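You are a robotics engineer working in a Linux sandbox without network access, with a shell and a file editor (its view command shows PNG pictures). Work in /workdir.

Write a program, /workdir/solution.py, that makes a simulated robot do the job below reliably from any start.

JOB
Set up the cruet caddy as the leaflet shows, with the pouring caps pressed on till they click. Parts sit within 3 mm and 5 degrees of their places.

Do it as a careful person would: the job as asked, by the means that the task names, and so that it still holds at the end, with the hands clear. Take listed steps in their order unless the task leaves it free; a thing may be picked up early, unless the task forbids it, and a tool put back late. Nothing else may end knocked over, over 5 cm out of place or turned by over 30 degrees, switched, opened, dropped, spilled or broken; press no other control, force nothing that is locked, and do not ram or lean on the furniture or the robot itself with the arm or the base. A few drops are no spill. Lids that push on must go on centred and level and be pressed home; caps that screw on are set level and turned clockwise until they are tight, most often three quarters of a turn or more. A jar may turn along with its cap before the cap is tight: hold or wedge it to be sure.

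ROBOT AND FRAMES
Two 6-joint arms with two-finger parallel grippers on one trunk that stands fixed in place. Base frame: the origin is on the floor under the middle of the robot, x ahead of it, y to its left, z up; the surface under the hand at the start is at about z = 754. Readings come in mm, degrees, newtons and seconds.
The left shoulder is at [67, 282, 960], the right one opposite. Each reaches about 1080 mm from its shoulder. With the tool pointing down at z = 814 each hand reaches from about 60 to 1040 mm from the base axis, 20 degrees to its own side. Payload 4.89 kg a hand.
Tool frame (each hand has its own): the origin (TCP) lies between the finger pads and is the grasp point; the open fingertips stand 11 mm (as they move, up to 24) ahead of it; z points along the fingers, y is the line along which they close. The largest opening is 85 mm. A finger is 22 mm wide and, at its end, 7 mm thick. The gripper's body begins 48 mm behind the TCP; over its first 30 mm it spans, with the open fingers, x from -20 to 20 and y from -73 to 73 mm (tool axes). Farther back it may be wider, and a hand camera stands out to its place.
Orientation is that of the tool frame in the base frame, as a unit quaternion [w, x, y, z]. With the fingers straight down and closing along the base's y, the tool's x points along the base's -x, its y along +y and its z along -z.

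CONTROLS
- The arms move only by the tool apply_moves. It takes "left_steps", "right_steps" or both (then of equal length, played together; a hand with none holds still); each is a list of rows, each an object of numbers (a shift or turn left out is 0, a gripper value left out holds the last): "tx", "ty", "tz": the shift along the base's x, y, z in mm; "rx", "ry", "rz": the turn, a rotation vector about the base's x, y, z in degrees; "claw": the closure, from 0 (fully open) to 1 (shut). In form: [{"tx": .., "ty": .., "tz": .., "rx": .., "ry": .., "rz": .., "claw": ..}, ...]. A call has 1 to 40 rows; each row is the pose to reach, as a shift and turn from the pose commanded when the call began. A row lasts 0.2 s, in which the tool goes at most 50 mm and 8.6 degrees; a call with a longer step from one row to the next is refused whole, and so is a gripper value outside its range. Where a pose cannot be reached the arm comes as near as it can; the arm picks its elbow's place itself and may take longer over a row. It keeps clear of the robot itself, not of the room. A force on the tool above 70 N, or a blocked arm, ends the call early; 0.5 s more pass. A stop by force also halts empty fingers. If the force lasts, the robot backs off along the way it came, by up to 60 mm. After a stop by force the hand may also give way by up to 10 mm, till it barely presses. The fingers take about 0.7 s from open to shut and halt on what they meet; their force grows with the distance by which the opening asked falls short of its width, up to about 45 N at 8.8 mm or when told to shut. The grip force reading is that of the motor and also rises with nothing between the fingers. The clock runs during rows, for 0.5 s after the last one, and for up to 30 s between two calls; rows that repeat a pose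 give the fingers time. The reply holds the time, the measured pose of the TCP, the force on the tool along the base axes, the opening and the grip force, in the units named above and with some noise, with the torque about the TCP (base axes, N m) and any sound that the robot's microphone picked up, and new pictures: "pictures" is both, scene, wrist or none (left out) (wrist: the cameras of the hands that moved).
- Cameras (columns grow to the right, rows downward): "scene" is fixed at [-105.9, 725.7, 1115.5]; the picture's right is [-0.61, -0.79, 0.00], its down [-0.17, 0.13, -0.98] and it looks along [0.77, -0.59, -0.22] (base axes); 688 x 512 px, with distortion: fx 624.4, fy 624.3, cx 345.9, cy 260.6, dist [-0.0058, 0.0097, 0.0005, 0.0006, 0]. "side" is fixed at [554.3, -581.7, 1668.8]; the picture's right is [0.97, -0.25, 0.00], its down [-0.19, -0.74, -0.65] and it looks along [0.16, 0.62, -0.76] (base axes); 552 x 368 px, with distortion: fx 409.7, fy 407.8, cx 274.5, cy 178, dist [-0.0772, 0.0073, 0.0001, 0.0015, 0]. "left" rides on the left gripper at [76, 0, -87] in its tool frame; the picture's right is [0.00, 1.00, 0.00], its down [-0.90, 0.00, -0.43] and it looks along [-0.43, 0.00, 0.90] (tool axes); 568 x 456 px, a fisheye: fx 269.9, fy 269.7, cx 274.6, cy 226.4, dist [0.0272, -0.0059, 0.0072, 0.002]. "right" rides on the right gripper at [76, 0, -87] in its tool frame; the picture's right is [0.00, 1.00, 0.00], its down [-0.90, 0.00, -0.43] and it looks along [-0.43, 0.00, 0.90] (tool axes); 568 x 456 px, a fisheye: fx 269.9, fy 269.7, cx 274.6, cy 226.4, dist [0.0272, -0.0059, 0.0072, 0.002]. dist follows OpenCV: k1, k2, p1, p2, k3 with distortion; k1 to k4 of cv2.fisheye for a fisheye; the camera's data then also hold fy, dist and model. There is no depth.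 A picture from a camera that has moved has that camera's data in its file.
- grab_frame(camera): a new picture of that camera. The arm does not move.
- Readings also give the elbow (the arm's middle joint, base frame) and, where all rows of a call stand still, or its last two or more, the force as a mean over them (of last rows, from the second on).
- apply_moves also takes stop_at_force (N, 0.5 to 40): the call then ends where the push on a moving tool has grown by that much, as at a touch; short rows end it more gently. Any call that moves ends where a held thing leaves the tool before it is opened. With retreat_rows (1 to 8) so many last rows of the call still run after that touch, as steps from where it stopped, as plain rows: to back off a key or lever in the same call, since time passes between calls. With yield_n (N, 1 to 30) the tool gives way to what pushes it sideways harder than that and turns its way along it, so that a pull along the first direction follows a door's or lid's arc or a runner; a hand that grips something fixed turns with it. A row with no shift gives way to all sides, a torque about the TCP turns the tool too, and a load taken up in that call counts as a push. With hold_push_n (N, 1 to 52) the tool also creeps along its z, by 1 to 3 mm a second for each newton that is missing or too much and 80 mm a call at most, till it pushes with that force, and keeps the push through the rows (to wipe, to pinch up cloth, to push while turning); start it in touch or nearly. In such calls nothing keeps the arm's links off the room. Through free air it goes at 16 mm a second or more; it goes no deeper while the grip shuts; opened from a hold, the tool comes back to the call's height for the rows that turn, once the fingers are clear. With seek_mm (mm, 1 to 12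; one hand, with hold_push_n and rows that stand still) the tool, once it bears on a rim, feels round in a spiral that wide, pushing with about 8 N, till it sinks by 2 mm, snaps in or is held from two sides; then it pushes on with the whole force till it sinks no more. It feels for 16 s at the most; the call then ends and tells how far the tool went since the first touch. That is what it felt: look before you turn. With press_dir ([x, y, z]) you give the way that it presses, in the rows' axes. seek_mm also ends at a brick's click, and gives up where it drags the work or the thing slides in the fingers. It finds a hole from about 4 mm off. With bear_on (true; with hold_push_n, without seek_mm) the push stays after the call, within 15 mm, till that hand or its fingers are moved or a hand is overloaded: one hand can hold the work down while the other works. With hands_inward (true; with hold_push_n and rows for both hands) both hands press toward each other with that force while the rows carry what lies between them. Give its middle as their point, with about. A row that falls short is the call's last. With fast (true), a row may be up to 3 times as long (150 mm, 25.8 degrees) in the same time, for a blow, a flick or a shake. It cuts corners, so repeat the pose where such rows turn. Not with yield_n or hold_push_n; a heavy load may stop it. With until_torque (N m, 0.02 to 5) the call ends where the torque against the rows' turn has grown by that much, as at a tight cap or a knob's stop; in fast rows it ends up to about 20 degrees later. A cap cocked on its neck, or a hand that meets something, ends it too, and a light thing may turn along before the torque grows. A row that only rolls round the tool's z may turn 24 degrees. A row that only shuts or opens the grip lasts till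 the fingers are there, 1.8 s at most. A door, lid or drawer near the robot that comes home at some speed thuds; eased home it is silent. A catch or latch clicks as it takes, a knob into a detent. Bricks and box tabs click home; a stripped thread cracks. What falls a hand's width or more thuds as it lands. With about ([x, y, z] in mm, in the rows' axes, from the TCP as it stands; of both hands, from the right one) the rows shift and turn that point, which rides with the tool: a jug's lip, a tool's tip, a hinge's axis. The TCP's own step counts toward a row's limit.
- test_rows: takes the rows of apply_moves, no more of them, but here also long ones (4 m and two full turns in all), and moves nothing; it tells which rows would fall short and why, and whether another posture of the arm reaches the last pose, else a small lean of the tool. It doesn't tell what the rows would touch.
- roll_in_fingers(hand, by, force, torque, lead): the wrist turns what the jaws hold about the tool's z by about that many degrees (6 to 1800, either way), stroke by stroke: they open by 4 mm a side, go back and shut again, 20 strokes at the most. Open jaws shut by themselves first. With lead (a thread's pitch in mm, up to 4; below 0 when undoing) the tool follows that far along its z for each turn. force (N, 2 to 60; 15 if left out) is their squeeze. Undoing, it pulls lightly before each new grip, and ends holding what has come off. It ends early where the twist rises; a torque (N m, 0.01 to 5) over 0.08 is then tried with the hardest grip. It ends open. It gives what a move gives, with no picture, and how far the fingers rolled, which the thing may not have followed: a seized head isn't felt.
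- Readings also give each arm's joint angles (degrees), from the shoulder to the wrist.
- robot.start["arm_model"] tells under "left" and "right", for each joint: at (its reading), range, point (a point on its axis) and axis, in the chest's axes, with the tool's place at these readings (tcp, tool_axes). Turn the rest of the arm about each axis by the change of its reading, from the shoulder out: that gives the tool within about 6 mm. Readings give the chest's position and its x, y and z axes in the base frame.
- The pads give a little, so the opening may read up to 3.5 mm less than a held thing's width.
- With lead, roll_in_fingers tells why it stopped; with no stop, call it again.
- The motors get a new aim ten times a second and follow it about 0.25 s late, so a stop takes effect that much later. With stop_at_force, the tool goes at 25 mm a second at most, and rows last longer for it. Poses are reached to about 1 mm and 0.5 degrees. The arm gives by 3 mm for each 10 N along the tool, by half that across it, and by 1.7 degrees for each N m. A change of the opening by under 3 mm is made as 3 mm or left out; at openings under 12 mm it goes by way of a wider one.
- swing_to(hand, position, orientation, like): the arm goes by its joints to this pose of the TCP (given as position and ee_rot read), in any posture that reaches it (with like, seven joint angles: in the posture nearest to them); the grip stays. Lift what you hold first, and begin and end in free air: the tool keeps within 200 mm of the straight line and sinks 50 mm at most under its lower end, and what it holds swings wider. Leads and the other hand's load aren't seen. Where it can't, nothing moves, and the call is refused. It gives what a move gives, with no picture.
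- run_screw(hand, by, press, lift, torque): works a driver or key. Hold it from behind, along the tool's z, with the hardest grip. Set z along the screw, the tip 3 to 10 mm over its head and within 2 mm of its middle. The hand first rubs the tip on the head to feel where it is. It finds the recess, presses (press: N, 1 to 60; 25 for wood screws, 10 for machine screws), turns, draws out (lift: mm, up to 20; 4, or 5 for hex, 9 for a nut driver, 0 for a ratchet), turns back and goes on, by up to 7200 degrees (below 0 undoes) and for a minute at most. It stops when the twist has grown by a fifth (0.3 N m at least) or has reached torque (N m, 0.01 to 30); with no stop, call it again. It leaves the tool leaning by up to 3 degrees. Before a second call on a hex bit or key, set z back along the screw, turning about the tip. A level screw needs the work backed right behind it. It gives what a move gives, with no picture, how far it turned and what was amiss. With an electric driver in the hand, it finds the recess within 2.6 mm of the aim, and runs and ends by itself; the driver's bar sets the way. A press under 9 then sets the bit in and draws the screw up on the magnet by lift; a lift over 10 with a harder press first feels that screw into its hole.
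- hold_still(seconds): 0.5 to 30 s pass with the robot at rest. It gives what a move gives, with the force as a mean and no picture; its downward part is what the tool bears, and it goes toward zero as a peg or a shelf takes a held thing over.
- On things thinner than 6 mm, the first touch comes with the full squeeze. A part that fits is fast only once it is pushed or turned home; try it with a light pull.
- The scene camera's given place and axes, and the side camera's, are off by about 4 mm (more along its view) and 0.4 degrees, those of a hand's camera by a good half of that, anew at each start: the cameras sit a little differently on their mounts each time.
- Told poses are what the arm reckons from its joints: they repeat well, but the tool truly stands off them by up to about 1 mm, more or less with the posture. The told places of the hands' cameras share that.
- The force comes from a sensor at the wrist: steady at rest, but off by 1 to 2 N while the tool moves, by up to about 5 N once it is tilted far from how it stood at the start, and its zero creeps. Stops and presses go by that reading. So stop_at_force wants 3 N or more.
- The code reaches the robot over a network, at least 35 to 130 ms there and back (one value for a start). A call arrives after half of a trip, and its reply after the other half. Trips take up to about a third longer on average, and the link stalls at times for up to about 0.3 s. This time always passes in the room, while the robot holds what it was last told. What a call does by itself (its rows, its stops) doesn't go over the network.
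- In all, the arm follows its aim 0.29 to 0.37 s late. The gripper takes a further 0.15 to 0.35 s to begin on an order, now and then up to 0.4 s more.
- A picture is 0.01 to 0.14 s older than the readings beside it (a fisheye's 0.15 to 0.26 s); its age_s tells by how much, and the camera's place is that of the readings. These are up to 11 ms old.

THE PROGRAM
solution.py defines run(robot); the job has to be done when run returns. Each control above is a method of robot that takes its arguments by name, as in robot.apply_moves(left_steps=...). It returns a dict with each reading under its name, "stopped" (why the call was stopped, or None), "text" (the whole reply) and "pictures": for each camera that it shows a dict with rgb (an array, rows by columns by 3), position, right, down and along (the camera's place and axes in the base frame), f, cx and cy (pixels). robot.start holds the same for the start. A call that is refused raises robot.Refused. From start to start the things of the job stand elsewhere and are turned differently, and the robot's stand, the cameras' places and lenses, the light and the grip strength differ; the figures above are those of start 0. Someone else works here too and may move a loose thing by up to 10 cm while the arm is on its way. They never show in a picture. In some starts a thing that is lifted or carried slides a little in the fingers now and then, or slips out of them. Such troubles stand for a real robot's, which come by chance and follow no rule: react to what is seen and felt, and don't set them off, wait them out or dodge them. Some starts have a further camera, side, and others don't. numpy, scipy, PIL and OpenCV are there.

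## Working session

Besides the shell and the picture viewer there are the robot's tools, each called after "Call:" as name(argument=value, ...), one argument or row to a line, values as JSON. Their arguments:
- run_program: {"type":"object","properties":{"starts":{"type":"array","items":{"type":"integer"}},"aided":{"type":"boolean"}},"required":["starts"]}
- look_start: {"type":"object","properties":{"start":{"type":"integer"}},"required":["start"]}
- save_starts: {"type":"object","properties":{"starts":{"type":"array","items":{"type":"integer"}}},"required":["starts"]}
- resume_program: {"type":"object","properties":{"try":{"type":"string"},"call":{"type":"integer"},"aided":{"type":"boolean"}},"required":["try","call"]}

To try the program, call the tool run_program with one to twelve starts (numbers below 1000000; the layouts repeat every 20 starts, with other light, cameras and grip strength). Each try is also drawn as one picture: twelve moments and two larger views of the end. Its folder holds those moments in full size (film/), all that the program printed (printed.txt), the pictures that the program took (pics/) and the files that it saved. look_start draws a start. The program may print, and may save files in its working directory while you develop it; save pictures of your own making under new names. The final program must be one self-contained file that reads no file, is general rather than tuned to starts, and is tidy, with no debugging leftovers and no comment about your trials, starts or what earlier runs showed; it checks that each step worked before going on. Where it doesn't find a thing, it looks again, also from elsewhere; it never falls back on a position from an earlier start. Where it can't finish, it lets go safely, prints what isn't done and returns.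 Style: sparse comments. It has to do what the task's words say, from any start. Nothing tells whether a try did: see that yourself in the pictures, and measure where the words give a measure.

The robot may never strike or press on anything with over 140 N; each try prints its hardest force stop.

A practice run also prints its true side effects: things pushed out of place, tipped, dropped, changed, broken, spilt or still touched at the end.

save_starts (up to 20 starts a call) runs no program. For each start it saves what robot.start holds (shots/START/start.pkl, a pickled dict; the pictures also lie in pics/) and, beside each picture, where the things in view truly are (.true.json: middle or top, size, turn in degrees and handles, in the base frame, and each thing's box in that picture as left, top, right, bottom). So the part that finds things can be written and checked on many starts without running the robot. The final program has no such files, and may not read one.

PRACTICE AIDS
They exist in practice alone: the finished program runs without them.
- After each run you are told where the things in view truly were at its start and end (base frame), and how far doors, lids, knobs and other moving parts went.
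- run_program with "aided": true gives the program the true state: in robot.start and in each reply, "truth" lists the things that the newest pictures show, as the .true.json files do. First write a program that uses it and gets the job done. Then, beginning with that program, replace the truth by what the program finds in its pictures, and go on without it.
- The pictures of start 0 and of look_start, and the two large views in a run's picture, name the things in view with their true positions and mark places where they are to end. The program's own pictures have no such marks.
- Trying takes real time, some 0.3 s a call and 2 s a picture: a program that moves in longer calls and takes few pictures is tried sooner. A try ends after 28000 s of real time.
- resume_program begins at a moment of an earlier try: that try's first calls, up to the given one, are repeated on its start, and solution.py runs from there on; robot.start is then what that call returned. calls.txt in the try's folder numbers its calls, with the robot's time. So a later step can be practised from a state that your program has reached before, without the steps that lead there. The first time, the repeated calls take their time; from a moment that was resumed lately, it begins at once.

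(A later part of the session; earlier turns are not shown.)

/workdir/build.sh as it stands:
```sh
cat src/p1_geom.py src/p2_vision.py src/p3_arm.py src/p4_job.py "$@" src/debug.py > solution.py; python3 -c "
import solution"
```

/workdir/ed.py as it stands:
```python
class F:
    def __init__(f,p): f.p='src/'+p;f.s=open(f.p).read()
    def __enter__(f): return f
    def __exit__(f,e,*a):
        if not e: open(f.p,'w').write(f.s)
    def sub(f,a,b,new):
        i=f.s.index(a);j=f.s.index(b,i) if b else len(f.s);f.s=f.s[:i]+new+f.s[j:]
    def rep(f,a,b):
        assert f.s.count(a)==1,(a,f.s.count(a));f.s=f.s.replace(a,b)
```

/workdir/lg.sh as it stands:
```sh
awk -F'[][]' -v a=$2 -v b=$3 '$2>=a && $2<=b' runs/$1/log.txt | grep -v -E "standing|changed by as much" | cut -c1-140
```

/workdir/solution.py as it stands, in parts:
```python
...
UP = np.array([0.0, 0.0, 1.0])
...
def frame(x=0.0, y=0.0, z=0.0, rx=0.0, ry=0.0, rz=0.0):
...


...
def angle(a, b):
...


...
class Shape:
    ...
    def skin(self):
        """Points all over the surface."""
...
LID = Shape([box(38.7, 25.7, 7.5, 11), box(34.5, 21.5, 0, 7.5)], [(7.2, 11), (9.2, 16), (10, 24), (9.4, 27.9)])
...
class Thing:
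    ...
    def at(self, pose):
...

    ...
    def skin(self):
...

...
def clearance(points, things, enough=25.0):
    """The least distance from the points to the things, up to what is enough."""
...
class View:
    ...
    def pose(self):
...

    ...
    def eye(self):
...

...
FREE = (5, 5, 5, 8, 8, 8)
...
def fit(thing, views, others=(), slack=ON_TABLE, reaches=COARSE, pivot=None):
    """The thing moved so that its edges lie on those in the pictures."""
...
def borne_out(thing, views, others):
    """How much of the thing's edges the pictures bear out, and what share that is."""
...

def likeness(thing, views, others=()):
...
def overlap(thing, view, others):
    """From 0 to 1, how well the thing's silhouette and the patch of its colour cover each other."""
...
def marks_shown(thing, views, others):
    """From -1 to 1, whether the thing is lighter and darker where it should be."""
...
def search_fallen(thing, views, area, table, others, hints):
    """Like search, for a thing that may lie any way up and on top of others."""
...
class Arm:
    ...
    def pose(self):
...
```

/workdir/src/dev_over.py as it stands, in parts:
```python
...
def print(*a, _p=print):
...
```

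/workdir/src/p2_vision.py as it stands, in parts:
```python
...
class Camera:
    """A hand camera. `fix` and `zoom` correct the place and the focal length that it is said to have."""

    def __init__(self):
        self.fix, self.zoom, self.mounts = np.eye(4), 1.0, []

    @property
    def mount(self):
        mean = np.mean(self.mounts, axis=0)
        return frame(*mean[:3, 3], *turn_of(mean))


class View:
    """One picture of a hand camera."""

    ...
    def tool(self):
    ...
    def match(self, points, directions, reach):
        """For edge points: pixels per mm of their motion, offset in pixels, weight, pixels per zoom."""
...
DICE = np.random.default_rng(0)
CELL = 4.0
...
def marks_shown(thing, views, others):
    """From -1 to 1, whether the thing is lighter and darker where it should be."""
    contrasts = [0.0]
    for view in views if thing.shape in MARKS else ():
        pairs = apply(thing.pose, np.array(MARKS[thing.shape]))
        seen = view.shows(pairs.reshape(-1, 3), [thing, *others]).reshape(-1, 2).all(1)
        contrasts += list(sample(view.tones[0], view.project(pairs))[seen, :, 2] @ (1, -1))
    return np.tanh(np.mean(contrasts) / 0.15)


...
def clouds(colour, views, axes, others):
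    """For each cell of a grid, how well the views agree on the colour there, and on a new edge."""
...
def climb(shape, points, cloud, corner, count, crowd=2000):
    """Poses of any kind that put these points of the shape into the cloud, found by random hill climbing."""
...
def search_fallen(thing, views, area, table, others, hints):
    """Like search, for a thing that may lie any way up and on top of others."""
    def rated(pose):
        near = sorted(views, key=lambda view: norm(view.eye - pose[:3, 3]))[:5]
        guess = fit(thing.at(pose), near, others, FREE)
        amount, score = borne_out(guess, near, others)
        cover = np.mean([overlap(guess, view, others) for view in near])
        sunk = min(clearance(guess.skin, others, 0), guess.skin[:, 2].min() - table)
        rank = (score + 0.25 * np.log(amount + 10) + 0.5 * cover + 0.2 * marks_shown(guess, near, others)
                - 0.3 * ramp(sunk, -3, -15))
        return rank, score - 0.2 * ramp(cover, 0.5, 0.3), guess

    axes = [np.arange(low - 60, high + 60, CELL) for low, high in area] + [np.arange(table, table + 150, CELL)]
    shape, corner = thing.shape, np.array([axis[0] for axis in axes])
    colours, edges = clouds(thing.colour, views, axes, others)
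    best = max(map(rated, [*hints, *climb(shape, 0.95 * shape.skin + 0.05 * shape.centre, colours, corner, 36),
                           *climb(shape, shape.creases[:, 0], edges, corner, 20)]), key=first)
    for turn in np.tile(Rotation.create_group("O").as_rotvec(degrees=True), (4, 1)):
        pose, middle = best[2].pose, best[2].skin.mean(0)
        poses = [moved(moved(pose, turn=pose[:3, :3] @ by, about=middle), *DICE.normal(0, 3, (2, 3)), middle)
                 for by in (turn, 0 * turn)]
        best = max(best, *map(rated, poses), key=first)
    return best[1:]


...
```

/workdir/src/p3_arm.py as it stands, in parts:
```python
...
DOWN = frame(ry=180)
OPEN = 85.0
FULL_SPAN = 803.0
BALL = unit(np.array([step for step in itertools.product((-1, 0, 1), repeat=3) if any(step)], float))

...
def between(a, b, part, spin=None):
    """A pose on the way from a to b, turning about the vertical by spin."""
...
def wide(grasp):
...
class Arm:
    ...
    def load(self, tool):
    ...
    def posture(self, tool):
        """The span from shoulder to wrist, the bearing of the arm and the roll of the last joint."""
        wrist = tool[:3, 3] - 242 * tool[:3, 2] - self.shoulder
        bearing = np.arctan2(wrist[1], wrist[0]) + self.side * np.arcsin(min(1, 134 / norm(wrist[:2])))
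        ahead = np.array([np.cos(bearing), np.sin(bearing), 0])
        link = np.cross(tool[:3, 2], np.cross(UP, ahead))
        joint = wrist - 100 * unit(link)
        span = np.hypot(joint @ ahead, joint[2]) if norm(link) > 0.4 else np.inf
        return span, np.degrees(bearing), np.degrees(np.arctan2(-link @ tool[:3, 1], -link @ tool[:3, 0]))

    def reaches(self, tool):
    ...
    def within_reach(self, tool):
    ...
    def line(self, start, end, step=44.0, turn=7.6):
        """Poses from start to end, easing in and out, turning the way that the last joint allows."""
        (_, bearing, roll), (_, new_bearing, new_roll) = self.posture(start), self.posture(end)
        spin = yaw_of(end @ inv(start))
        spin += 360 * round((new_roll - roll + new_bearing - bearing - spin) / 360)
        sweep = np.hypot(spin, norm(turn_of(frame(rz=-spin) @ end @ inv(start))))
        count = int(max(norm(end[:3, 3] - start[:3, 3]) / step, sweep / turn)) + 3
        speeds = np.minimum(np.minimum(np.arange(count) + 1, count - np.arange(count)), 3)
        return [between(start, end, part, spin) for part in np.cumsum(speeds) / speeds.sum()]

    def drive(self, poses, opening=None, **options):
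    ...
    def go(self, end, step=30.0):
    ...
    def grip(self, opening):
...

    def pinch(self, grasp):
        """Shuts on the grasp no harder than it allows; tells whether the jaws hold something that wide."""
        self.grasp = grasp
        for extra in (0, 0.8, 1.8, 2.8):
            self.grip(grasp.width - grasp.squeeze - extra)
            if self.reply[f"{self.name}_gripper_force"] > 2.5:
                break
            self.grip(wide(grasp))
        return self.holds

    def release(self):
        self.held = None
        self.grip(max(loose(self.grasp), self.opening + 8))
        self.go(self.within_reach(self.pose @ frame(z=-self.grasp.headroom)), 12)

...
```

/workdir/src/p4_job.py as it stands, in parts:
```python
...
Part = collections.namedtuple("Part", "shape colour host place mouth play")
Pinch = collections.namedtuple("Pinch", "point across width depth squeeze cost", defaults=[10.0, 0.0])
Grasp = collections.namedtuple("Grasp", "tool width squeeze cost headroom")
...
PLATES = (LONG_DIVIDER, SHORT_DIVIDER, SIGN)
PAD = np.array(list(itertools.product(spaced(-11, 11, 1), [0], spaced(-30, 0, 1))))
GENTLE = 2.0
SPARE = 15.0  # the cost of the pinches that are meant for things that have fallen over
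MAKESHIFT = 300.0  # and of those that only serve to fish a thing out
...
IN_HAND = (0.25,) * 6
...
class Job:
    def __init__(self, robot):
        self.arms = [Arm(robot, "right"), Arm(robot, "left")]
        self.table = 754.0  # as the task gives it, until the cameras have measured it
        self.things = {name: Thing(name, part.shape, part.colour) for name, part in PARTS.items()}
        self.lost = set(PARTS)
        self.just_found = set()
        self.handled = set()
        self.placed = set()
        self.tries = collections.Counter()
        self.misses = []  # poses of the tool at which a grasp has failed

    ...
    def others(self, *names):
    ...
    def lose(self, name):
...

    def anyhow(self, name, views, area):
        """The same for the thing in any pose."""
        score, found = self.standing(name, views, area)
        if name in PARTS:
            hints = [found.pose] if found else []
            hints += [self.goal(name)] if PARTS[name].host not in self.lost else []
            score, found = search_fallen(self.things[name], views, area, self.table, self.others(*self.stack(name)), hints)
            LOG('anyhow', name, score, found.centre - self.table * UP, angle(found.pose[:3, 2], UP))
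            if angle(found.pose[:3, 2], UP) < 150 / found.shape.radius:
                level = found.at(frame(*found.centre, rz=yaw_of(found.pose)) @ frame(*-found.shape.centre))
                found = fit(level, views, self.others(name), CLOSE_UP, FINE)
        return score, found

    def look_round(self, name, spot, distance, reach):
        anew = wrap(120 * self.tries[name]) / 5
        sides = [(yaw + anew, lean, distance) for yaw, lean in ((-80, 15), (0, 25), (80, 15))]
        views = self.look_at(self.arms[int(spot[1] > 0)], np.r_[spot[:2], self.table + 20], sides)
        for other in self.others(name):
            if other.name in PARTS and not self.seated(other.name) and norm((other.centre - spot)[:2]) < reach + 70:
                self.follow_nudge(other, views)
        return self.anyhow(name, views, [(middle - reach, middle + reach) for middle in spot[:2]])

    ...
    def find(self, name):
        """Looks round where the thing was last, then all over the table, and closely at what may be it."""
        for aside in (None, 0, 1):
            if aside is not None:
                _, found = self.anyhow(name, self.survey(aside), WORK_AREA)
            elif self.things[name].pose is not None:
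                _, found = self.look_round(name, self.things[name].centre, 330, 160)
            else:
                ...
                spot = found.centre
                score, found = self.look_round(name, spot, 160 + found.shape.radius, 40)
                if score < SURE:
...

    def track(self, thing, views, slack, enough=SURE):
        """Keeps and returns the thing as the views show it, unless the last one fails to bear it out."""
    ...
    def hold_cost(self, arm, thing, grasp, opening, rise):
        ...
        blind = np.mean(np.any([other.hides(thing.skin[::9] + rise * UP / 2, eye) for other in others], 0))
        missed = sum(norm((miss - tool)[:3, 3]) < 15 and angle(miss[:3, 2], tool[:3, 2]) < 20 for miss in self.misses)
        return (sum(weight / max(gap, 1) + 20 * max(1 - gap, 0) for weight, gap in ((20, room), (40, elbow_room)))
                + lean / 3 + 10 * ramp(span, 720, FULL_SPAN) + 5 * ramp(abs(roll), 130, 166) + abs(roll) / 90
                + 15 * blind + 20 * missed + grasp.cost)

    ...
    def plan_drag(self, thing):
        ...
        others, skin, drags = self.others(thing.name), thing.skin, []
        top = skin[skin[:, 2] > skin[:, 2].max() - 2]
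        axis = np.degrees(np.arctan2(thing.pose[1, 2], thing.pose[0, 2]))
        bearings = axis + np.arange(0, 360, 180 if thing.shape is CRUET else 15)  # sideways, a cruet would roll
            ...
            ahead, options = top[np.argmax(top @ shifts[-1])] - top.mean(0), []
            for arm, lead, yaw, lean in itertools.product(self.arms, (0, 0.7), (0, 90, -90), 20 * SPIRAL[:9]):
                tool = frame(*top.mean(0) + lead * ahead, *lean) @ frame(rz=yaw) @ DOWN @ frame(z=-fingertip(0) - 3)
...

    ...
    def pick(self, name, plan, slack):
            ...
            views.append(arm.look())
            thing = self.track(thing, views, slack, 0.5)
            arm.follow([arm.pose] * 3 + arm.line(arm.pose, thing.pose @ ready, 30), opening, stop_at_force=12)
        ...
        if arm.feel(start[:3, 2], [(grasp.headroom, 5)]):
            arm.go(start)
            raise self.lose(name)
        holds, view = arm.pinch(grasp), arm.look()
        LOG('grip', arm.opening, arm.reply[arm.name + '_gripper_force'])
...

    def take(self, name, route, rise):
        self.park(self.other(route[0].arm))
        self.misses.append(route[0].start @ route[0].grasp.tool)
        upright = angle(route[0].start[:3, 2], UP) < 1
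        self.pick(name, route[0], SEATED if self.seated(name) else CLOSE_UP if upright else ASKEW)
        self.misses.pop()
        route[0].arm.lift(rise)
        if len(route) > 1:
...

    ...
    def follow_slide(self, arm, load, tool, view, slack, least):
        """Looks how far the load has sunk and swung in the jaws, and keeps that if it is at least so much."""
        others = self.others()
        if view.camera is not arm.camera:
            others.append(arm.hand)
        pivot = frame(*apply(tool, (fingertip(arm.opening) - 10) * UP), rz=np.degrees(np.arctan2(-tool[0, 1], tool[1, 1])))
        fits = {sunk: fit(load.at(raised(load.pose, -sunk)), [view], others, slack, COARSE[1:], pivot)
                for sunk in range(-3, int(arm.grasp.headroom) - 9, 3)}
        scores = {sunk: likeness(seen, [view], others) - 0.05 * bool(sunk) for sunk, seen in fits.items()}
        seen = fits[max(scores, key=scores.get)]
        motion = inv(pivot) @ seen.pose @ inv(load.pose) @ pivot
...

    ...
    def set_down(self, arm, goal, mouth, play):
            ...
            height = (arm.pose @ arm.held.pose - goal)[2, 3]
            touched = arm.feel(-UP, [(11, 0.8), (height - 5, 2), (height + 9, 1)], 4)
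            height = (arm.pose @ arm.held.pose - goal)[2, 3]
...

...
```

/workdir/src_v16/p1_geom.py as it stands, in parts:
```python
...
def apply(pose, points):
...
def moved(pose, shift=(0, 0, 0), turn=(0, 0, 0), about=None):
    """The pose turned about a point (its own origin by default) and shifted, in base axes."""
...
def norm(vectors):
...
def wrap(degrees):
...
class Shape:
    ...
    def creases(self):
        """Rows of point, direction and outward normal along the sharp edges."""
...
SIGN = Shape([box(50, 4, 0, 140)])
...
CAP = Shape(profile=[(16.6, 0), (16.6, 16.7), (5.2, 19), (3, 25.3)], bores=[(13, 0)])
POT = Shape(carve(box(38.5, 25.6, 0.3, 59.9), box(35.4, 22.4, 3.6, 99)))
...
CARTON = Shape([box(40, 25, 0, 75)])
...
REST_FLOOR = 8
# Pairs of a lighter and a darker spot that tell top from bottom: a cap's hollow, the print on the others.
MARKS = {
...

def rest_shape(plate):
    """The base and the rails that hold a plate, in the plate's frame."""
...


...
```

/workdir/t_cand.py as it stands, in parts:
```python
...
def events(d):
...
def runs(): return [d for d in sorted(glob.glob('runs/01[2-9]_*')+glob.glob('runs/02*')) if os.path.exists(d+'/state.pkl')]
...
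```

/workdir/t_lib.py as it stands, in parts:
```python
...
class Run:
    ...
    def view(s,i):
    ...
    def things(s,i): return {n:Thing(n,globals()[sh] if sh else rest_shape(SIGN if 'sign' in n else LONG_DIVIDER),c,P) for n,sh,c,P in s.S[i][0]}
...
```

View /workdir/v/a.png

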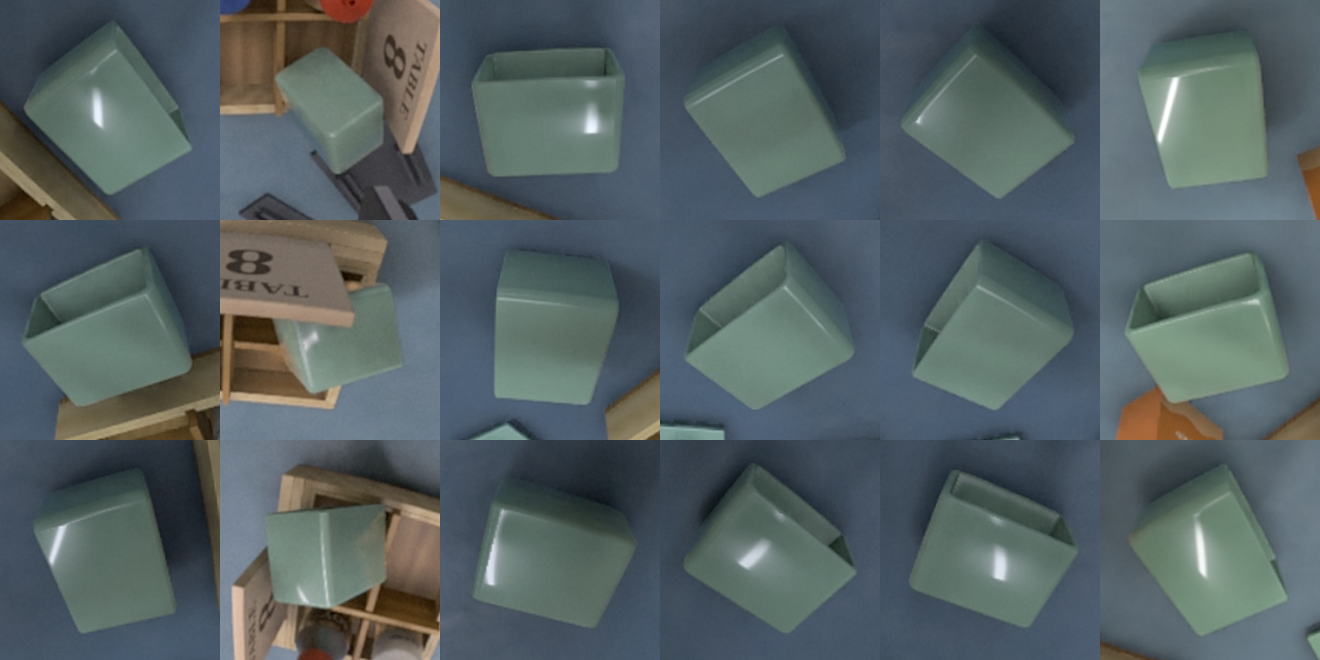

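```bash
cd /workdir && cat > t_d.py <<'EOF'
from t_cand import *
def feats(g,V,oth,table):
    a,s=borne_out(g,V,oth)
    return 'a%.0f L%.2f c%.2f m%.2f s%.1f tilt %.0f'%(a,s,np.mean([overlap(g,v,oth) for v in V]),marks_shown(g,V,oth),min(clearance(g.skin,oth,0),g.skin[:,2].min()-table),angle(g.pose[:3,2],UP)),g.centre
for key,R,th,V,oth,t,reach in events('runs/020_start152'):
    if 'sign' in th.name:
        for P in (np.eye(4),frame(z=140,rx=180)):
            g=fit(th.at(frame(*t['centre'],rz=-110)@frame(rx=-4.5)@frame(z=-70)@P),V,oth,FREE);print(key,*feats(g,V,oth,R.table))
for key,R,th,V,oth,t,reach in events('runs/020_start139'):
    if 'lid' in th.name:
        print(t)
        G=[fit(th.at(frame(*t['centre'],*38*frame(rz=a)[:3,0])@frame(rz=t['yaw']+b)@frame(*-LID.centre)),V,oth,FREE) for a in range(0,360,20) for b in (-15,0,15)]
        g=max(G,key=lambda g:likeness(g,V,oth));print(key,*feats(g,V,oth,R.table))
        s,f=search_fallen(th,V,[(c-reach,c+reach) for c in t['centre'][:2]],R.table,oth,[]);print(s,*feats(f,V,oth,R.table))
EOF
python3 t_d.py; grep -n "SIGN: \[\[" runs/020_start152/solution.py
```

```text
020_start152:135 a134 L0.98 c0.84 m0.25 s-0.4 tilt 4 [881.41 180.67 821.76]
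020_start152:135 a134 L0.98 c0.84 m-0.25 s-0.4 tilt 176 [881.41 180.67 821.76]
020_start152:141 a151 L0.95 c0.74 m-0.58 s-0.3 tilt 4 [881.54 180.82 821.61]
020_start152:141 a151 L0.95 c0.74 m0.58 s-0.3 tilt 176 [881.54 180.82 821.61]
{'name': 'chilli pot lid', 'centre': [547.0, 77.0, 823.0], 'size': [78.0, 52.0, 29.0], 'yaw': 140.0, 'tilt': 38, 'foot_top_z': [784.0, 861.0]}
020_start139:368 a206 L0.93 c0.76 m0.00 s-0.3 tilt 39 [546.99  77.12 822.9 ]
0.9347836413823823 a206 L0.93 c0.76 m0.00 s-0.3 tilt 39 [547.01  77.12 822.91]
{'name': 'chilli pot lid', 'centre': [547.0, 77.0, 823.0], 'size': [78.0, 52.0, 29.0], 'yaw': 140.0, 'tilt': 38, 'foot_top_z': [784.0, 861.0]}
020_start139:376 a206 L0.86 c0.72 m0.00 s-0.3 tilt 38 [546.96  77.37 822.72]
0.48556771770100265 a112 L0.49 c0.53 m0.00 s-4.0 tilt 108 [583.79  72.8  794.43]
263:    SIGN: [[(x, y, 140 - z), (x, y, z)] for x in range(-24, 25, 6) for y in (-4.3, 4.3) for z in range(90, 130, 6)],
```

```bash
cd /workdir && python3 - <<'EOF'
import glob,re,collections,numpy as np
S=collections.defaultdict(list)
for f in glob.glob('runs/01[3-9]*/log.txt')+glob.glob('runs/020*/log.txt'):
    L=open(f).read().split('\n')
    for a,b in zip(L,L[1:]):
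        m=re.match(r'\[\d+\] sits ([a-z ]+) <',b)
        if m and 'track' in a: S[m[1]].append(float(a.split()[-1]))
for k,v in S.items(): print(k,len(v),sorted(v)[:8],np.median(v))
EOF
sh lg.sh 020_start140 775 815 | grep -v "track caddy"| cut -c1-130 | tail -32; sh lg.sh 020_start149 110 165 | grep -v "track caddy"| cut -c1-130
```

```text
long divider 56 [0.81, 0.82, 0.87, 0.87, 0.88, 0.88, 0.88, 0.88] 0.92
short divider 54 [0.81, 0.85, 0.85, 0.87, 0.89, 0.89, 0.89, 0.9] 0.94
number sign 52 [0.76, 0.78, 0.8, 0.8, 0.81, 0.82, 0.83, 0.83] 0.91
vinegar cruet 29 [0.69, 0.85, 0.86, 0.87, 0.89, 0.89, 0.9, 0.9] 0.91
soy cruet 30 [0.52, 0.64, 0.67, 0.71, 0.73, 0.78, 0.78, 0.78] 0.885
blue cap 49 [0.65, 0.66, 0.66, 0.68, 0.68, 0.69, 0.71, 0.73] 0.85
red cap 48 [0.59, 0.61, 0.62, 0.66, 0.67, 0.7, 0.71, 0.72] 0.835
chilli pot 23 [0.75, 0.76, 0.76, 0.77, 0.78, 0.78, 0.78, 0.79] 0.82
wipes carton 46 [0.88, 0.88, 0.89, 0.9, 0.9, 0.91, 0.91, 0.92] 0.945
pot lid 45 [0.6, 0.64, 0.65, 0.65, 0.69, 0.71, 0.72, 0.73] 0.84
[775] load <-0.01 -0.01 -0.28 | -0.00 0.00 0.00> 0.88 0.88
[777] load <-0.00 -0.01 -0.17 | -0.00 0.00 0.00> 0.80 0.80
[779] lowered -0.11 <-0.18 -0.15 -0.11 | -0.09 0.08 -0.08>
[787] track pot lid <0.76 -0.30 -0.00 | -0.00 0.00 0.24> 0.77
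[787] sits pot lid <33.24 -43.19 61.00 | 0.00 -0.00 179.98> <0.21 -0.53 -0.00 | -0.00 0.00 0.24>
[791] track long divider <-0.19 0.40 -0.00 | 0.00 0.00 -0.33> 0.94
[791] sits long divider <-0.23 -9.14 8.00 | 0.00 0.00 -0.06> <-0.23 0.36 -0.00 | 0.00 0.00 -0.06>
[791] track short divider <0.27 0.48 -0.00 | -0.00 0.00 -0.18> 0.91
[791] sits short divider <-14.32 -9.18 8.00 | -0.00 0.00 90.04> <0.32 0.32 -0.00 | -0.00 0.00 0.04>
[791] track number sign <-0.39 -0.16 -0.00 | 0.00 -0.00 0.59> 0.93
[791] sits number sign <-0.91 69.50 8.00 | 0.00 -0.00 0.04> <-0.91 -0.50 -0.00 | 0.00 -0.00 0.04>
[791] track blue cap <-1.48 -5.56 -0.00 | 0.00 -0.00 0.00> 0.85
[791] sits blue cap <-54.01 -48.80 98.00 | -0.00 -0.00 -30.00> <-1.48 -5.56 -0.00 | 0.00 -0.00 -0.00>
[791] track red cap <1.01 -1.62 -0.00 | 0.00 -0.00 -0.00> 0.91
[791] sits red cap <-48.54 24.11 98.00 | 0.00 -0.00 -90.00> <1.01 -1.62 -0.00 | 0.00 -0.00 -0.00>
[791] track wipes carton <0.07 0.10 -0.00 | 0.00 -0.00 -0.02> 0.96
[791] sits wipes carton <33.54 24.20 7.99 | -0.00 -0.00 -179.89> <0.46 0.30 -0.01 | 0.00 -0.00 0.11>
[791] track pot lid <-0.50 0.29 0.00 | -0.00 0.00 -0.14> 0.91
[791] sits pot lid <33.74 -43.48 61.00 | 0.00 -0.00 179.84> <-0.50 0.29 0.00 | -0.00 0.00 -0.14>
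[791] == vinegar cruet 0 ((27.91 left 49 0.00 0.00))
[793] track vinegar cruet <-0.11 0.18 0.00 | -0.00 -0.00 -0.00> 0.71
[795] track vinegar cruet <0.06 -0.12 0.00 | -0.00 -0.00 -0.00> 0.64
[799] grip 48.40 31.90
[799] held 0.64
[802] load <0.02 -0.00 -28.26 | -0.00 -0.04 -0.00> 0.49 0.58
[802] SLID <0.13 -0.00 -28.56 | -0.00 -0.26 -0.00>
[804] lowered -9.02 <0.24 0.06 -9.02 | 0.22 -0.09 0.23>
[807] load <-0.00 -0.00 0.12 | -0.00 -0.03 -0.00> 0.48 0.48
[809] lowered -9.26 <0.19 0.31 -9.26 | 0.10 -0.20 0.16>
[810] TROUBLE the vinegar cruet does not go in
[813] load <0.00 -0.00 0.11 | -0.00 -0.11 -0.00> 0.30 0.30
[815] lowered -8.76 <-0.19 0.89 -8.76 | -0.05 0.13 -0.02>
[110]   * {'heard': 'thud'}
[110] TROUBLE DROP
[110] TROUBLE drop
[116] anyhow short divider 0.85 (680.03 209.84 9.75) 86.31
[122] anyhow short divider 0.87 (680.43 209.85 9.65) 86.51
[122] == short divider 38 ()
[122] drag (-89.07 -80.41 0.00)
[135] anyhow short divider 0.89 (593.60 129.00 7.70) 88.90
[141] anyhow short divider 0.89 (593.62 128.84 7.61) 88.16
[141] == short divider 38 ((99.90 right 52 4.17 45.00) (14.95 left 6 45.00 0.00))
[144] track short divider <0.32 -1.22 -0.52 | -0.04 -0.04 -0.38> 0.94
[146] track short divider <0.14 0.14 0.09 | -0.01 -0.01 -0.37> 0.89
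[150] grip 52.00 37.40
[150] held 0.78
[155] track short divider <-0.04 1.69 0.03 | -0.43 -0.00 0.71> 0.79
[157] track short divider <-0.11 0.47 0.01 | 0.26 0.01 0.24> 0.88
[161] grip 6.00 41.60
[161] held 0.66
```

```bash
cd /workdir && cp -r src src_v20 && cat > e.py <<'EOF'
from ed import F
with F('p1_geom.py') as f:
    f.sub('# Pairs of a lighter','def rest_shape','''# Pairs of a lighter and a darker spot that tell top from bottom: hollows and print.
MARKS = {
    CAP: [apply(frame(rz=yaw), np.array([(15, 0, -0.3), (10, 0, -0.3)])) for yaw in range(0, 360, 20)],
    POT: [[(32 * x, 22 * y, z), (35 * x, 18 * y, z)] for x in (-1, 1) for y in (-1, 1) for z in range(20, 58, 3)],
    CARTON: [[(x, y, 6), (x, y, 69)] for x in range(-30, 31, 6) for y in (-25.3, 25.3)],
    SIGN: [[(3 * x, y, z), (x, y, z)] for x in (-10, -8, 8, 10) for y in (-4.3, 4.3) for z in range(78, 132, 2)],
}


''')
with F('p2_vision.py') as f:
    f.rep('''    return np.tanh(np.mean(contrasts) / 0.15)''','''    return np.tanh(np.mean(np.abs(contrasts) if thing.shape is POT else contrasts) / 0.15)''')
    f.sub('    best = max(map(rated, [*hints','    return best[1:]','''    best = max(map(rated, hints), key=first, default=(-np.inf,))
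    for _ in range(3):
        best = max(best, *map(rated, climb(shape, 0.95 * shape.skin + 0.05 * shape.centre, colours, corner, 36)),
                   *map(rated, climb(shape, shape.creases[:, 0], edges, corner, 20)), key=first)
        for turn in np.tile(Rotation.create_group("O").as_rotvec(degrees=True), (3, 1)):
            pose, middle = best[2].pose, best[2].skin.mean(0)
            poses = [pose, moved(pose, turn=pose[:3, :3] @ turn, about=middle),
                     moved(pose, DICE.normal(0, 7, 3), DICE.normal(0, 25, 3), middle)]
            best = max(best, *(rated(moved(pose, *DICE.normal(0, 3, (2, 3)), middle)) for pose in poses), key=first)
        if best[1] > 0.8:
            break
''')
with F('p3_arm.py') as f:
    f.rep('''        span = np.hypot(joint @ ahead, joint[2]) if norm(link) > 0.4 else np.inf
        return span, np.degrees(bearing), np.degrees(np.arctan2(-link @ tool[:3, 1], -link @ tool[:3, 0]))
''','''        roll = np.arctan2(-link @ tool[:3, 1], -link @ tool[:3, 0]) if norm(link) > 0.4 else np.pi
        return np.hypot(joint @ ahead, joint[2]), np.degrees(bearing), np.degrees(roll)
''')
    f.rep('''        speeds = np.minimum(np.minimum(np.arange(count) + 1, count - np.arange(count)), 3)
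        return [between(start, end, part, spin) for part in np.cumsum(speeds) / speeds.sum()]
''','''        for rows in (count, 2 * count):
            speeds = np.minimum(np.minimum(np.arange(rows) + 1, rows - np.arange(rows)), 3)
            poses = [between(start, end, part, spin) for part in np.cumsum(speeds) / speeds.sum()]
            if all(self.posture(pose)[0] < FULL_SPAN + 6 for pose in poses):
                return poses
        return [self.within_reach(pose) for pose in poses]
''')
    f.sub('    def pinch(self','    def release','''    def pinch(self, grasp):
        """Shuts on the grasp no harder than it allows; tells whether the jaws hold something that wide."""
        self.grasp, opening = grasp, grasp.width
        # Jaws that run into card dent it, so they first shut only till they touch.
        while grasp.squeeze == GENTLE and opening > grasp.width - 4:
            opening -= 1
            self.grip(wide(grasp))
            self.grip(opening)
            if self.grip_force > 0.25:
                break
        self.grip(opening - grasp.squeeze)
        return self.holds

''')
    f.rep('''    @property
    def holds(self):
        width = self.grasp.width
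        return self.reply[f"{self.name}_gripper_force"] > 1 and''','''    @property
    def grip_force(self):
        return self.reply[f"{self.name}_gripper_force"]

    @property
    def holds(self):
        width = self.grasp.width
        return self.grip_force > 1 and''')
    f.rep('OPEN = 85.0\n','OPEN = 85.0\nFIRM, GENTLE = 10.0, 3.2  # how far under a thing\'s width the jaws are told to shut\n')
with F('p4_job.py') as f:
    f.rep('GENTLE = 2.0\n','')
    f.rep('defaults=[10.0, 0.0]','defaults=[FIRM, 0.0]')
    f.rep('''    def anyhow(self, name, views, area):''','''    def anyhow(self, name, views, area, hint=None):''')
    f.rep('''            hints = [found.pose] if found else []
''','''            hints = [guess.pose for guess in (found, hint) if guess]
''')
    f.rep('''    def look_round(self, name, spot, distance, reach):
        anew =''','''    def look_round(self, thing, distance, reach):
        name, spot = thing.name, thing.centre
        anew =''')
    f.rep('for middle in spot[:2]])','for middle in spot[:2]], thing)')
    f.rep('self.look_round(name, self.things[name].centre, 330, 160)','self.look_round(self.things[name], 330, 160)')
    f.rep('self.look_round(name, spot, 160','self.look_round(found, 160')
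    f.rep('self.misses = []  # poses of the tool at which a grasp has failed','self.misses = []  # widths and poses of the tool with which a grasp has failed')
    f.rep('''        missed = sum(norm((miss - tool)[:3, 3]) < 15 and angle(miss[:3, 2], tool[:3, 2]) < 20 for miss in self.misses)
''','''        missed = sum(width == grasp.width and norm((miss - tool)[:3, 3]) < 15 and angle(miss[:3, 2], tool[:3, 2]) < 20
                     for width, miss in self.misses)
''')
    f.rep('+ 15 * blind + 20 * missed + grasp.cost)','+ 15 * blind + (20 * missed if missed < 3 else np.inf) + grasp.cost)')
    f.rep('self.misses.append(route[0].start @ route[0].grasp.tool)','self.misses.append((route[0].grasp.width, route[0].start @ route[0].grasp.tool))')
    f.rep('        self.misses.pop()\n','        self.misses.clear()\n')
    f.rep('thing = self.track(thing, views, slack, 0.5)','thing = self.track(thing, views, slack, 0.2 if slack is IN_HAND else 0.5)')
    f.rep('''            arm.go(start)
            raise self.lose(name)
''','''            if norm((arm.pose - start)[:3, 3]) < grasp.headroom - 6:
                arm.go(start)
                raise self.lose(name)
            arm.go(arm.pose @ frame(z=-1))
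''')
    f.rep('''                for sunk in range(-3, int(arm.grasp.headroom) - 9, 3)}
''','''                for sunk in range(-3, int(arm.grasp.headroom) - 9, 3)
                if sunk <= 0 or self.room(load.skin - sunk * UP, others, 0) > min(room, 0) - 2}
''')
    f.rep('''        others = self.others()
        if view.camera is not arm.camera:''','''        others = self.others()
        room = self.room(load.skin, others)
        if view.camera is not arm.camera:''')
    f.rep('(height + 9, 1)]','(height + 30, 1)]')
    f.rep('''        top = skin[skin[:, 2] > skin[:, 2].max() - 2]
''','''        top, leads = (skin, [0.7]) if thing.shape in PLATES else (skin[skin[:, 2] > skin[:, 2].max() - 2], [0, 0.7])
''')
    f.rep('self.arms, (0, 0.7), (0, 90, -90)','self.arms, leads, (0, 90, -90)')
EOF
python3 e.py; sh build.sh; python3 t_d.py; cat > t_mk.py <<'EOF'
from t_cand import *
def one(d):
  out=[]
  for key,R,th,V,oth,t,reach in events(d):
    if th.shape in (POT,CARTON,SIGN):
        s,f=search_fallen(th,V,[(c-50,c+50) for c in t['centre'][:2]],R.table,oth,[])
        g=fit(f.at(f.pose@frame(z=f.shape.size[2],rx=180)),V,oth,FREE)
        out.append('%s %s e%.0f %d/%d L%.2f/%.2f m%.2f/%.2f'%(th.name[:3],key[1:].replace('start',''),norm(f.centre-t['centre']),t['tilt'],angle(f.pose[:3,2],UP),s,likeness(g,V,oth),marks_shown(f,V,oth),marks_shown(g,V,oth)))
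  return out
print('\n'.join(sorted(sum(Pool(2).map(one,runs(),1),[]))))
EOF
timeout 500 python3 t_mk.py
```

```text
020_start152:135 a134 L0.98 c0.84 m0.99 s-0.4 tilt 4 [881.41 180.67 821.76]
020_start152:135 a134 L0.98 c0.84 m0.02 s-0.4 tilt 176 [881.41 180.67 821.76]
020_start152:141 a151 L0.95 c0.74 m0.98 s-0.3 tilt 4 [881.54 180.82 821.61]
020_start152:141 a151 L0.95 c0.74 m0.10 s-0.3 tilt 176 [881.54 180.82 821.61]
{'name': 'chilli pot lid', 'centre': [547.0, 77.0, 823.0], 'size': [78.0, 52.0, 29.0], 'yaw': 140.0, 'tilt': 38, 'foot_top_z': [784.0, 861.0]}
020_start139:368 a206 L0.93 c0.76 m0.00 s-0.3 tilt 39 [546.99  77.12 822.9 ]
0.9337008135681878 a206 L0.93 c0.76 m0.00 s-0.3 tilt 39 [546.99  77.12 822.92]
{'name': 'chilli pot lid', 'centre': [547.0, 77.0, 823.0], 'size': [78.0, 52.0, 29.0], 'yaw': 140.0, 'tilt': 38, 'foot_top_z': [784.0, 861.0]}
020_start139:376 a206 L0.86 c0.72 m0.00 s-0.3 tilt 38 [546.96  77.37 822.72]
0.5222226292901488 a150 L0.52 c0.65 m0.00 s-2.7 tilt 146 [545.48  86.81 804.58]
Still running in the background as job /tmp/bash_jobs.1000/688c4441fe4f (pid 7754).
```

```bash
cd /workdir && pkill -f t_mk; cat > t_true.py <<'EOF'
"""Caches the true pose of every recorded fall."""
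from t_cand import *
def one(d):
  out={}
  for key,R,th,V,oth,t,reach in events(d):
    if key in OLD: out[key]=OLD[key];continue
    sh=th.shape;G=[]
    for a in range(0,360,10):
        T=frame(0,0,0,*t['tilt']*frame(rz=a)[:3,0])
        for b in ([0] if sh.round else range(0,360,6)):
            P=frame(*t['centre'])@T@frame(rz=b)@frame(*-sh.centre)
            if sh.round or abs(wrap(yaw(P)-t['yaw']))<4 or abs(P[2,0])>.995: G.append(th.at(P))
    G=[g for g in G if g.skin[:,2].min()>R.table-8] or G
    G=[fit(g,V,oth,FREE) for g in G]
    g=max(G,key=lambda g:likeness(g,V,oth)+.2*marks_shown(g,V,oth)-.02*norm(g.centre-t['centre']))
    h=fit(g.at(g.pose@frame(z=sh.size[2],rx=180)),V,oth,FREE);out[key]=g.pose
    if sh in (POT,CARTON,SIGN): print('%s %s e%.0f %d L%.2f/%.2f m%.2f/%.2f'%(th.name[:3],key[1:].replace('start',''),norm(g.centre-t['centre']),t['tilt'],likeness(g,V,oth),likeness(h,V,oth),marks_shown(g,V,oth),marks_shown(h,V,oth)),flush=True)
  return out
OLD=pickle.load(open('data/true.pkl','rb')) if os.path.exists('data/true.pkl') else {}
pickle.dump({k:v for o in Pool(2).map(one,runs(),1) for k,v in o.items()},open('data/true.pkl','wb'))
EOF
timeout 560 python3 t_true.py | sort | paste - -
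```

```text
chi 12_93:7 e1 90 L0.82/0.80 m0.90/0.19	chi 17_124:240 e1 0 L0.86/0.77 m0.86/0.00
chi 17_124:247 e0 0 L0.83/0.80 m0.86/0.00	chi 17_128:235 e1 0 L0.90/0.90 m0.91/0.00
chi 17_128:242 e1 0 L0.85/0.82 m0.84/0.00	chi 18_136:440 e1 0 L0.89/0.87 m0.60/0.00
chi 18_136:447 e1 0 L0.85/0.80 m0.59/0.00	chi 19_140:466 e1 0 L0.79/0.77 m0.88/0.00
chi 19_140:473 e1 0 L0.80/0.75 m0.86/0.00	chi 19_149:245 e2 90 L0.74/0.81 m0.55/0.00
chi 19_149:253 e3 90 L0.81/0.84 m0.99/0.00	chi 20_139:244 e1 32 L0.87/0.83 m0.99/0.00
chi 20_139:252 e1 32 L0.79/0.74 m0.96/0.00	chi 20_140:583 e1 105 L0.82/0.71 m0.00/0.15
chi 20_140:590 e2 105 L0.82/0.64 m0.51/0.17	chi 20_149:619 e2 90 L0.40/0.42 m0.29/0.00
chi 20_149:627 e2 90 L0.42/0.45 m0.21/0.10	chi 20_149:654 e4 90 L0.59/0.56 m0.25/0.11
chi 20_149:661 e2 90 L0.46/0.44 m0.27/0.27	chi 20_149:672 e2 90 L0.53/0.60 m0.56/0.15
chi 20_149:679 e2 90 L0.49/0.46 m0.10/0.33	chi 20_149:696 e4 90 L0.39/0.37 m0.64/0.55
chi 20_149:703 e5 90 L0.41/0.40 m0.49/0.15	chi 20_149:717 e5 90 L0.61/0.55 m0.26/0.11
chi 20_149:724 e2 90 L0.42/0.38 m0.18/0.29	chi 20_150:451 e2 90 L0.76/0.83 m0.49/0.00
chi 20_150:459 e2 90 L0.74/0.73 m0.45/0.92	chi 20_150:473 e3 90 L0.89/0.87 m0.00/0.89
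chi 20_150:480 e3 90 L0.74/0.77 m0.00/0.93	num 12_81:2 e1 90 L0.97/0.97 m0.88/-0.17
num 12_84:2 e1 5 L0.97/0.97 m1.00/-0.01	num 12_88:2 e1 67 L0.85/0.85 m0.99/0.00
num 12_89:2 e1 94 L0.93/0.93 m0.99/0.00	num 12_93:2 e1 70 L0.92/0.92 m1.00/-0.02
num 12_99:2 e1 90 L0.89/0.88 m0.98/-0.10	num 19_146:106 e1 64 L0.95/0.95 m0.99/-0.06
num 19_146:112 e1 64 L0.97/0.97 m1.00/0.02	num 19_146:127 e1 76 L0.90/0.90 m0.99/-0.07
num 19_146:133 e0 76 L0.93/0.92 m1.00/0.02	num 19_146:147 e1 93 L0.92/0.92 m0.99/-0.08
num 19_146:153 e1 93 L0.87/0.87 m0.99/0.14	num 19_146:166 e0 90 L0.90/0.90 m0.99/-0.06
num 19_146:172 e0 90 L0.90/0.90 m0.99/0.15	num 20_152:135 e1 5 L0.98/0.98 m0.99/0.02
num 20_152:141 e1 5 L0.95/0.95 m0.98/0.10	wip 12_84:8 e1 90 L0.99/0.99 m0.98/-0.98
wip 12_89:7 e1 90 L0.95/0.94 m0.99/-0.99	wip 12_99:7 e1 90 L0.98/0.98 m0.99/-0.99
wip 19_140:524 e2 19 L0.52/0.51 m0.50/-0.47	wip 19_140:550 e1 102 L0.93/0.93 m1.00/-1.00
wip 19_140:576 e1 102 L0.93/0.93 m1.00/-1.00	wip 20_139:297 e1 90 L0.92/0.93 m0.94/-0.94
wip 20_139:305 e0 90 L0.97/0.97 m0.98/-0.98	wip 20_140:652 e2 127 L0.95/0.95 m1.00/-1.00
wip 20_140:660 e1 127 L0.94/0.94 m1.00/-1.00	wip 20_149:788 e2 90 L0.94/0.94 m0.31/-0.31
wip 20_149:795 e1 90 L0.96/0.96 m0.98/-0.98	wip 20_150:589 e2 145 L0.79/0.79 m0.92/-0.92
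wip 20_150:595 e2 145 L0.74/0.74 m1.00/-1.00	wip 20_150:621 e2 143 L0.66/0.71 m1.00/-0.98
wip 20_150:628 e3 143 L0.68/0.68 m0.99/-0.99	wip 20_150:653 e3 129 L0.66/0.72 m0.72/-0.72
wip 20_150:685 e1 129 L0.65/0.60 m0.81/-0.89	wip 20_150:692 e2 129 L0.68/0.68 m0.05/-0.05
wip 20_150:719 e2 129 L0.73/0.73 m0.90/-0.90	wip 20_150:727 e2 129 L0.66/0.66 m0.68/-0.68
wip 20_150:753 e2 129 L0.67/0.67 m0.75/-0.75	wip 20_150:778 e2 128 L0.44/0.51 m0.97/-0.74
```

```bash
cd /workdir && cat > t_d.py <<'EOF'
from t_cand import *
T=pickle.load(open('data/true.pkl','rb'))
for d,ks in (('020_start139',(':368',':376')),('012_start99',(':1',)),('019_start140',(':524',))):
  for key,R,th,V,oth,t,reach in events('runs/'+d):
    if not key.endswith(ks): continue
    g=th.at(T[key]);shape=th.shape
    axes=[np.arange(c-reach-60,c+reach+60,CELL) for c in t['centre'][:2]]+[np.arange(R.table,R.table+150,CELL)];corner=np.array([a[0] for a in axes])
    col,ed=clouds(th.colour,V,axes,oth)
    def err(P): return cKDTree(g.skin).query(th.at(P).skin)[0].max()
    for nm,pts,cl in (('col',.95*shape.skin+.05*shape.centre,col),('edge',shape.creases[:,0],ed)):
        sc=lambda P:map_coordinates(cl,((apply(P,pts)-corner)/CELL).T,order=1).mean()
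        for k in range(2):
            C=list(climb(shape,pts,cl,corner,36));E=[err(P) for P in C]
            print(key,nm,'true %.2f best %.2f last %.2f'%(sc(g.pose),sc(C[0]),sc(C[-1])),'minerr %.0f at %d'%(min(E),np.argmin(E)))
EOF
python3 t_d.py
```

```text
020_start139:368 col true 0.41 best 0.38 last 0.41 minerr 14 at 28
020_start139:368 col true 0.41 best 0.38 last 0.41 minerr 19 at 24
020_start139:368 edge true 0.28 best 0.41 last 0.35 minerr 37 at 6
020_start139:368 edge true 0.28 best 0.41 last 0.33 minerr 32 at 33
020_start139:376 col true 0.41 best 0.56 last 0.53 minerr 129 at 23
020_start139:376 col true 0.41 best 0.57 last 0.49 minerr 129 at 16
020_start139:376 edge true 0.22 best 0.37 last 0.30 minerr 32 at 0
020_start139:376 edge true 0.22 best 0.36 last 0.32 minerr 32 at 27
012_start99:1 col true 0.80 best 0.94 last 0.90 minerr 173 at 29
012_start99:1 col true 0.80 best 0.95 last 0.91 minerr 177 at 26
012_start99:1 edge true 0.05 best 0.28 last 0.20 minerr 195 at 32
012_start99:1 edge true 0.05 best 0.29 last 0.23 minerr 187 at 23
019_start140:524 col true 0.26 best 0.46 last 0.35 minerr 32 at 23
019_start140:524 col true 0.26 best 0.46 last 0.36 minerr 38 at 3
019_start140:524 edge true 0.02 best 0.18 last 0.15 minerr 105 at 18
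019_start140:524 edge true 0.02 best 0.19 last 0.15 minerr 104 at 26
```

```bash
cd /workdir && cat > e.py <<'EOF'
from ed import F
with F('p2_vision.py') as f:
    f.sub('''    for _ in range(3):
        best = max(best, *map(rated, climb''','        for turn in np.tile','''    off_middle = np.hypot(*np.ix_(*(axis - axis.mean() for axis in axes[:2])))[..., None] / shape.radius
    for spread in (np.inf, 2.5, 1.5):
        window = 1 / (1 + (off_middle / spread) ** 6)
        poses = [*climb(shape, 0.95 * shape.skin + 0.05 * shape.centre, colours * window, corner, 36),
                 *climb(shape, shape.creases[:, 0], edges * window, corner, 20)]
        best = max(best, *map(rated, poses), key=first)
''')
EOF
python3 e.py; sh build.sh; timeout 550 python3 t_fall2.py 139:376 139:368 99:1 140:524 89:4 149:679 149:703
```

```text
012_start89:4 blue c true 143 got 133 err   1.0 L 0.82 BAD
012_start99:1 short  true  90 got 110 err 158.3 L 0.74 BAD
019_start140:524 wipes  true  19 got  64 err  19.8 L 0.43 BAD
4 7 50.485474177769255
```

```bash
cd /workdir && for f in runs/0*/log.txt; do awk -v f=$f '/== /{c=$0; g=0} / grip /{g=1} /left the tool/{ if (g && $0 ~ /\*/) {print substr(f,6,12), $1, substr(c,index(c,"==")+3,9); g=0}}' $f; done | sed 's/_start/:/; s/\/l*//' | paste - - - - 
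```

```text
007:44 [187] red cap (	007:48 [45] long divi	007:48 [189] blue cap 	007:48 [218] red cap (
007:53 [184] red cap (	010:48 [465] wipes car	010:60 [221] red cap 8	010:65 [125] vinegar c
011:71 [217] red cap 8	011:75 [202] red cap 8	011:77 [73] short div	015:108 [343] red cap 1
017:122 [203] red cap 1	017:124 [233] chilli po	017:127 [217] red cap 1	017:128 [186] blue cap 
018:131 [309] red cap 1	018:132 [502] pot lid 7	018:134 [317] long divi	018:134 [328] long divi
019:139 [350] vinegar c	019:150 [45] long divi	019:150 [181] vinegar c	020:150 [45] long divi
```

```bash
cd /workdir && sh build.sh src/dev_over.py && python3 -c "import solution"
```

```text
(no output)
```

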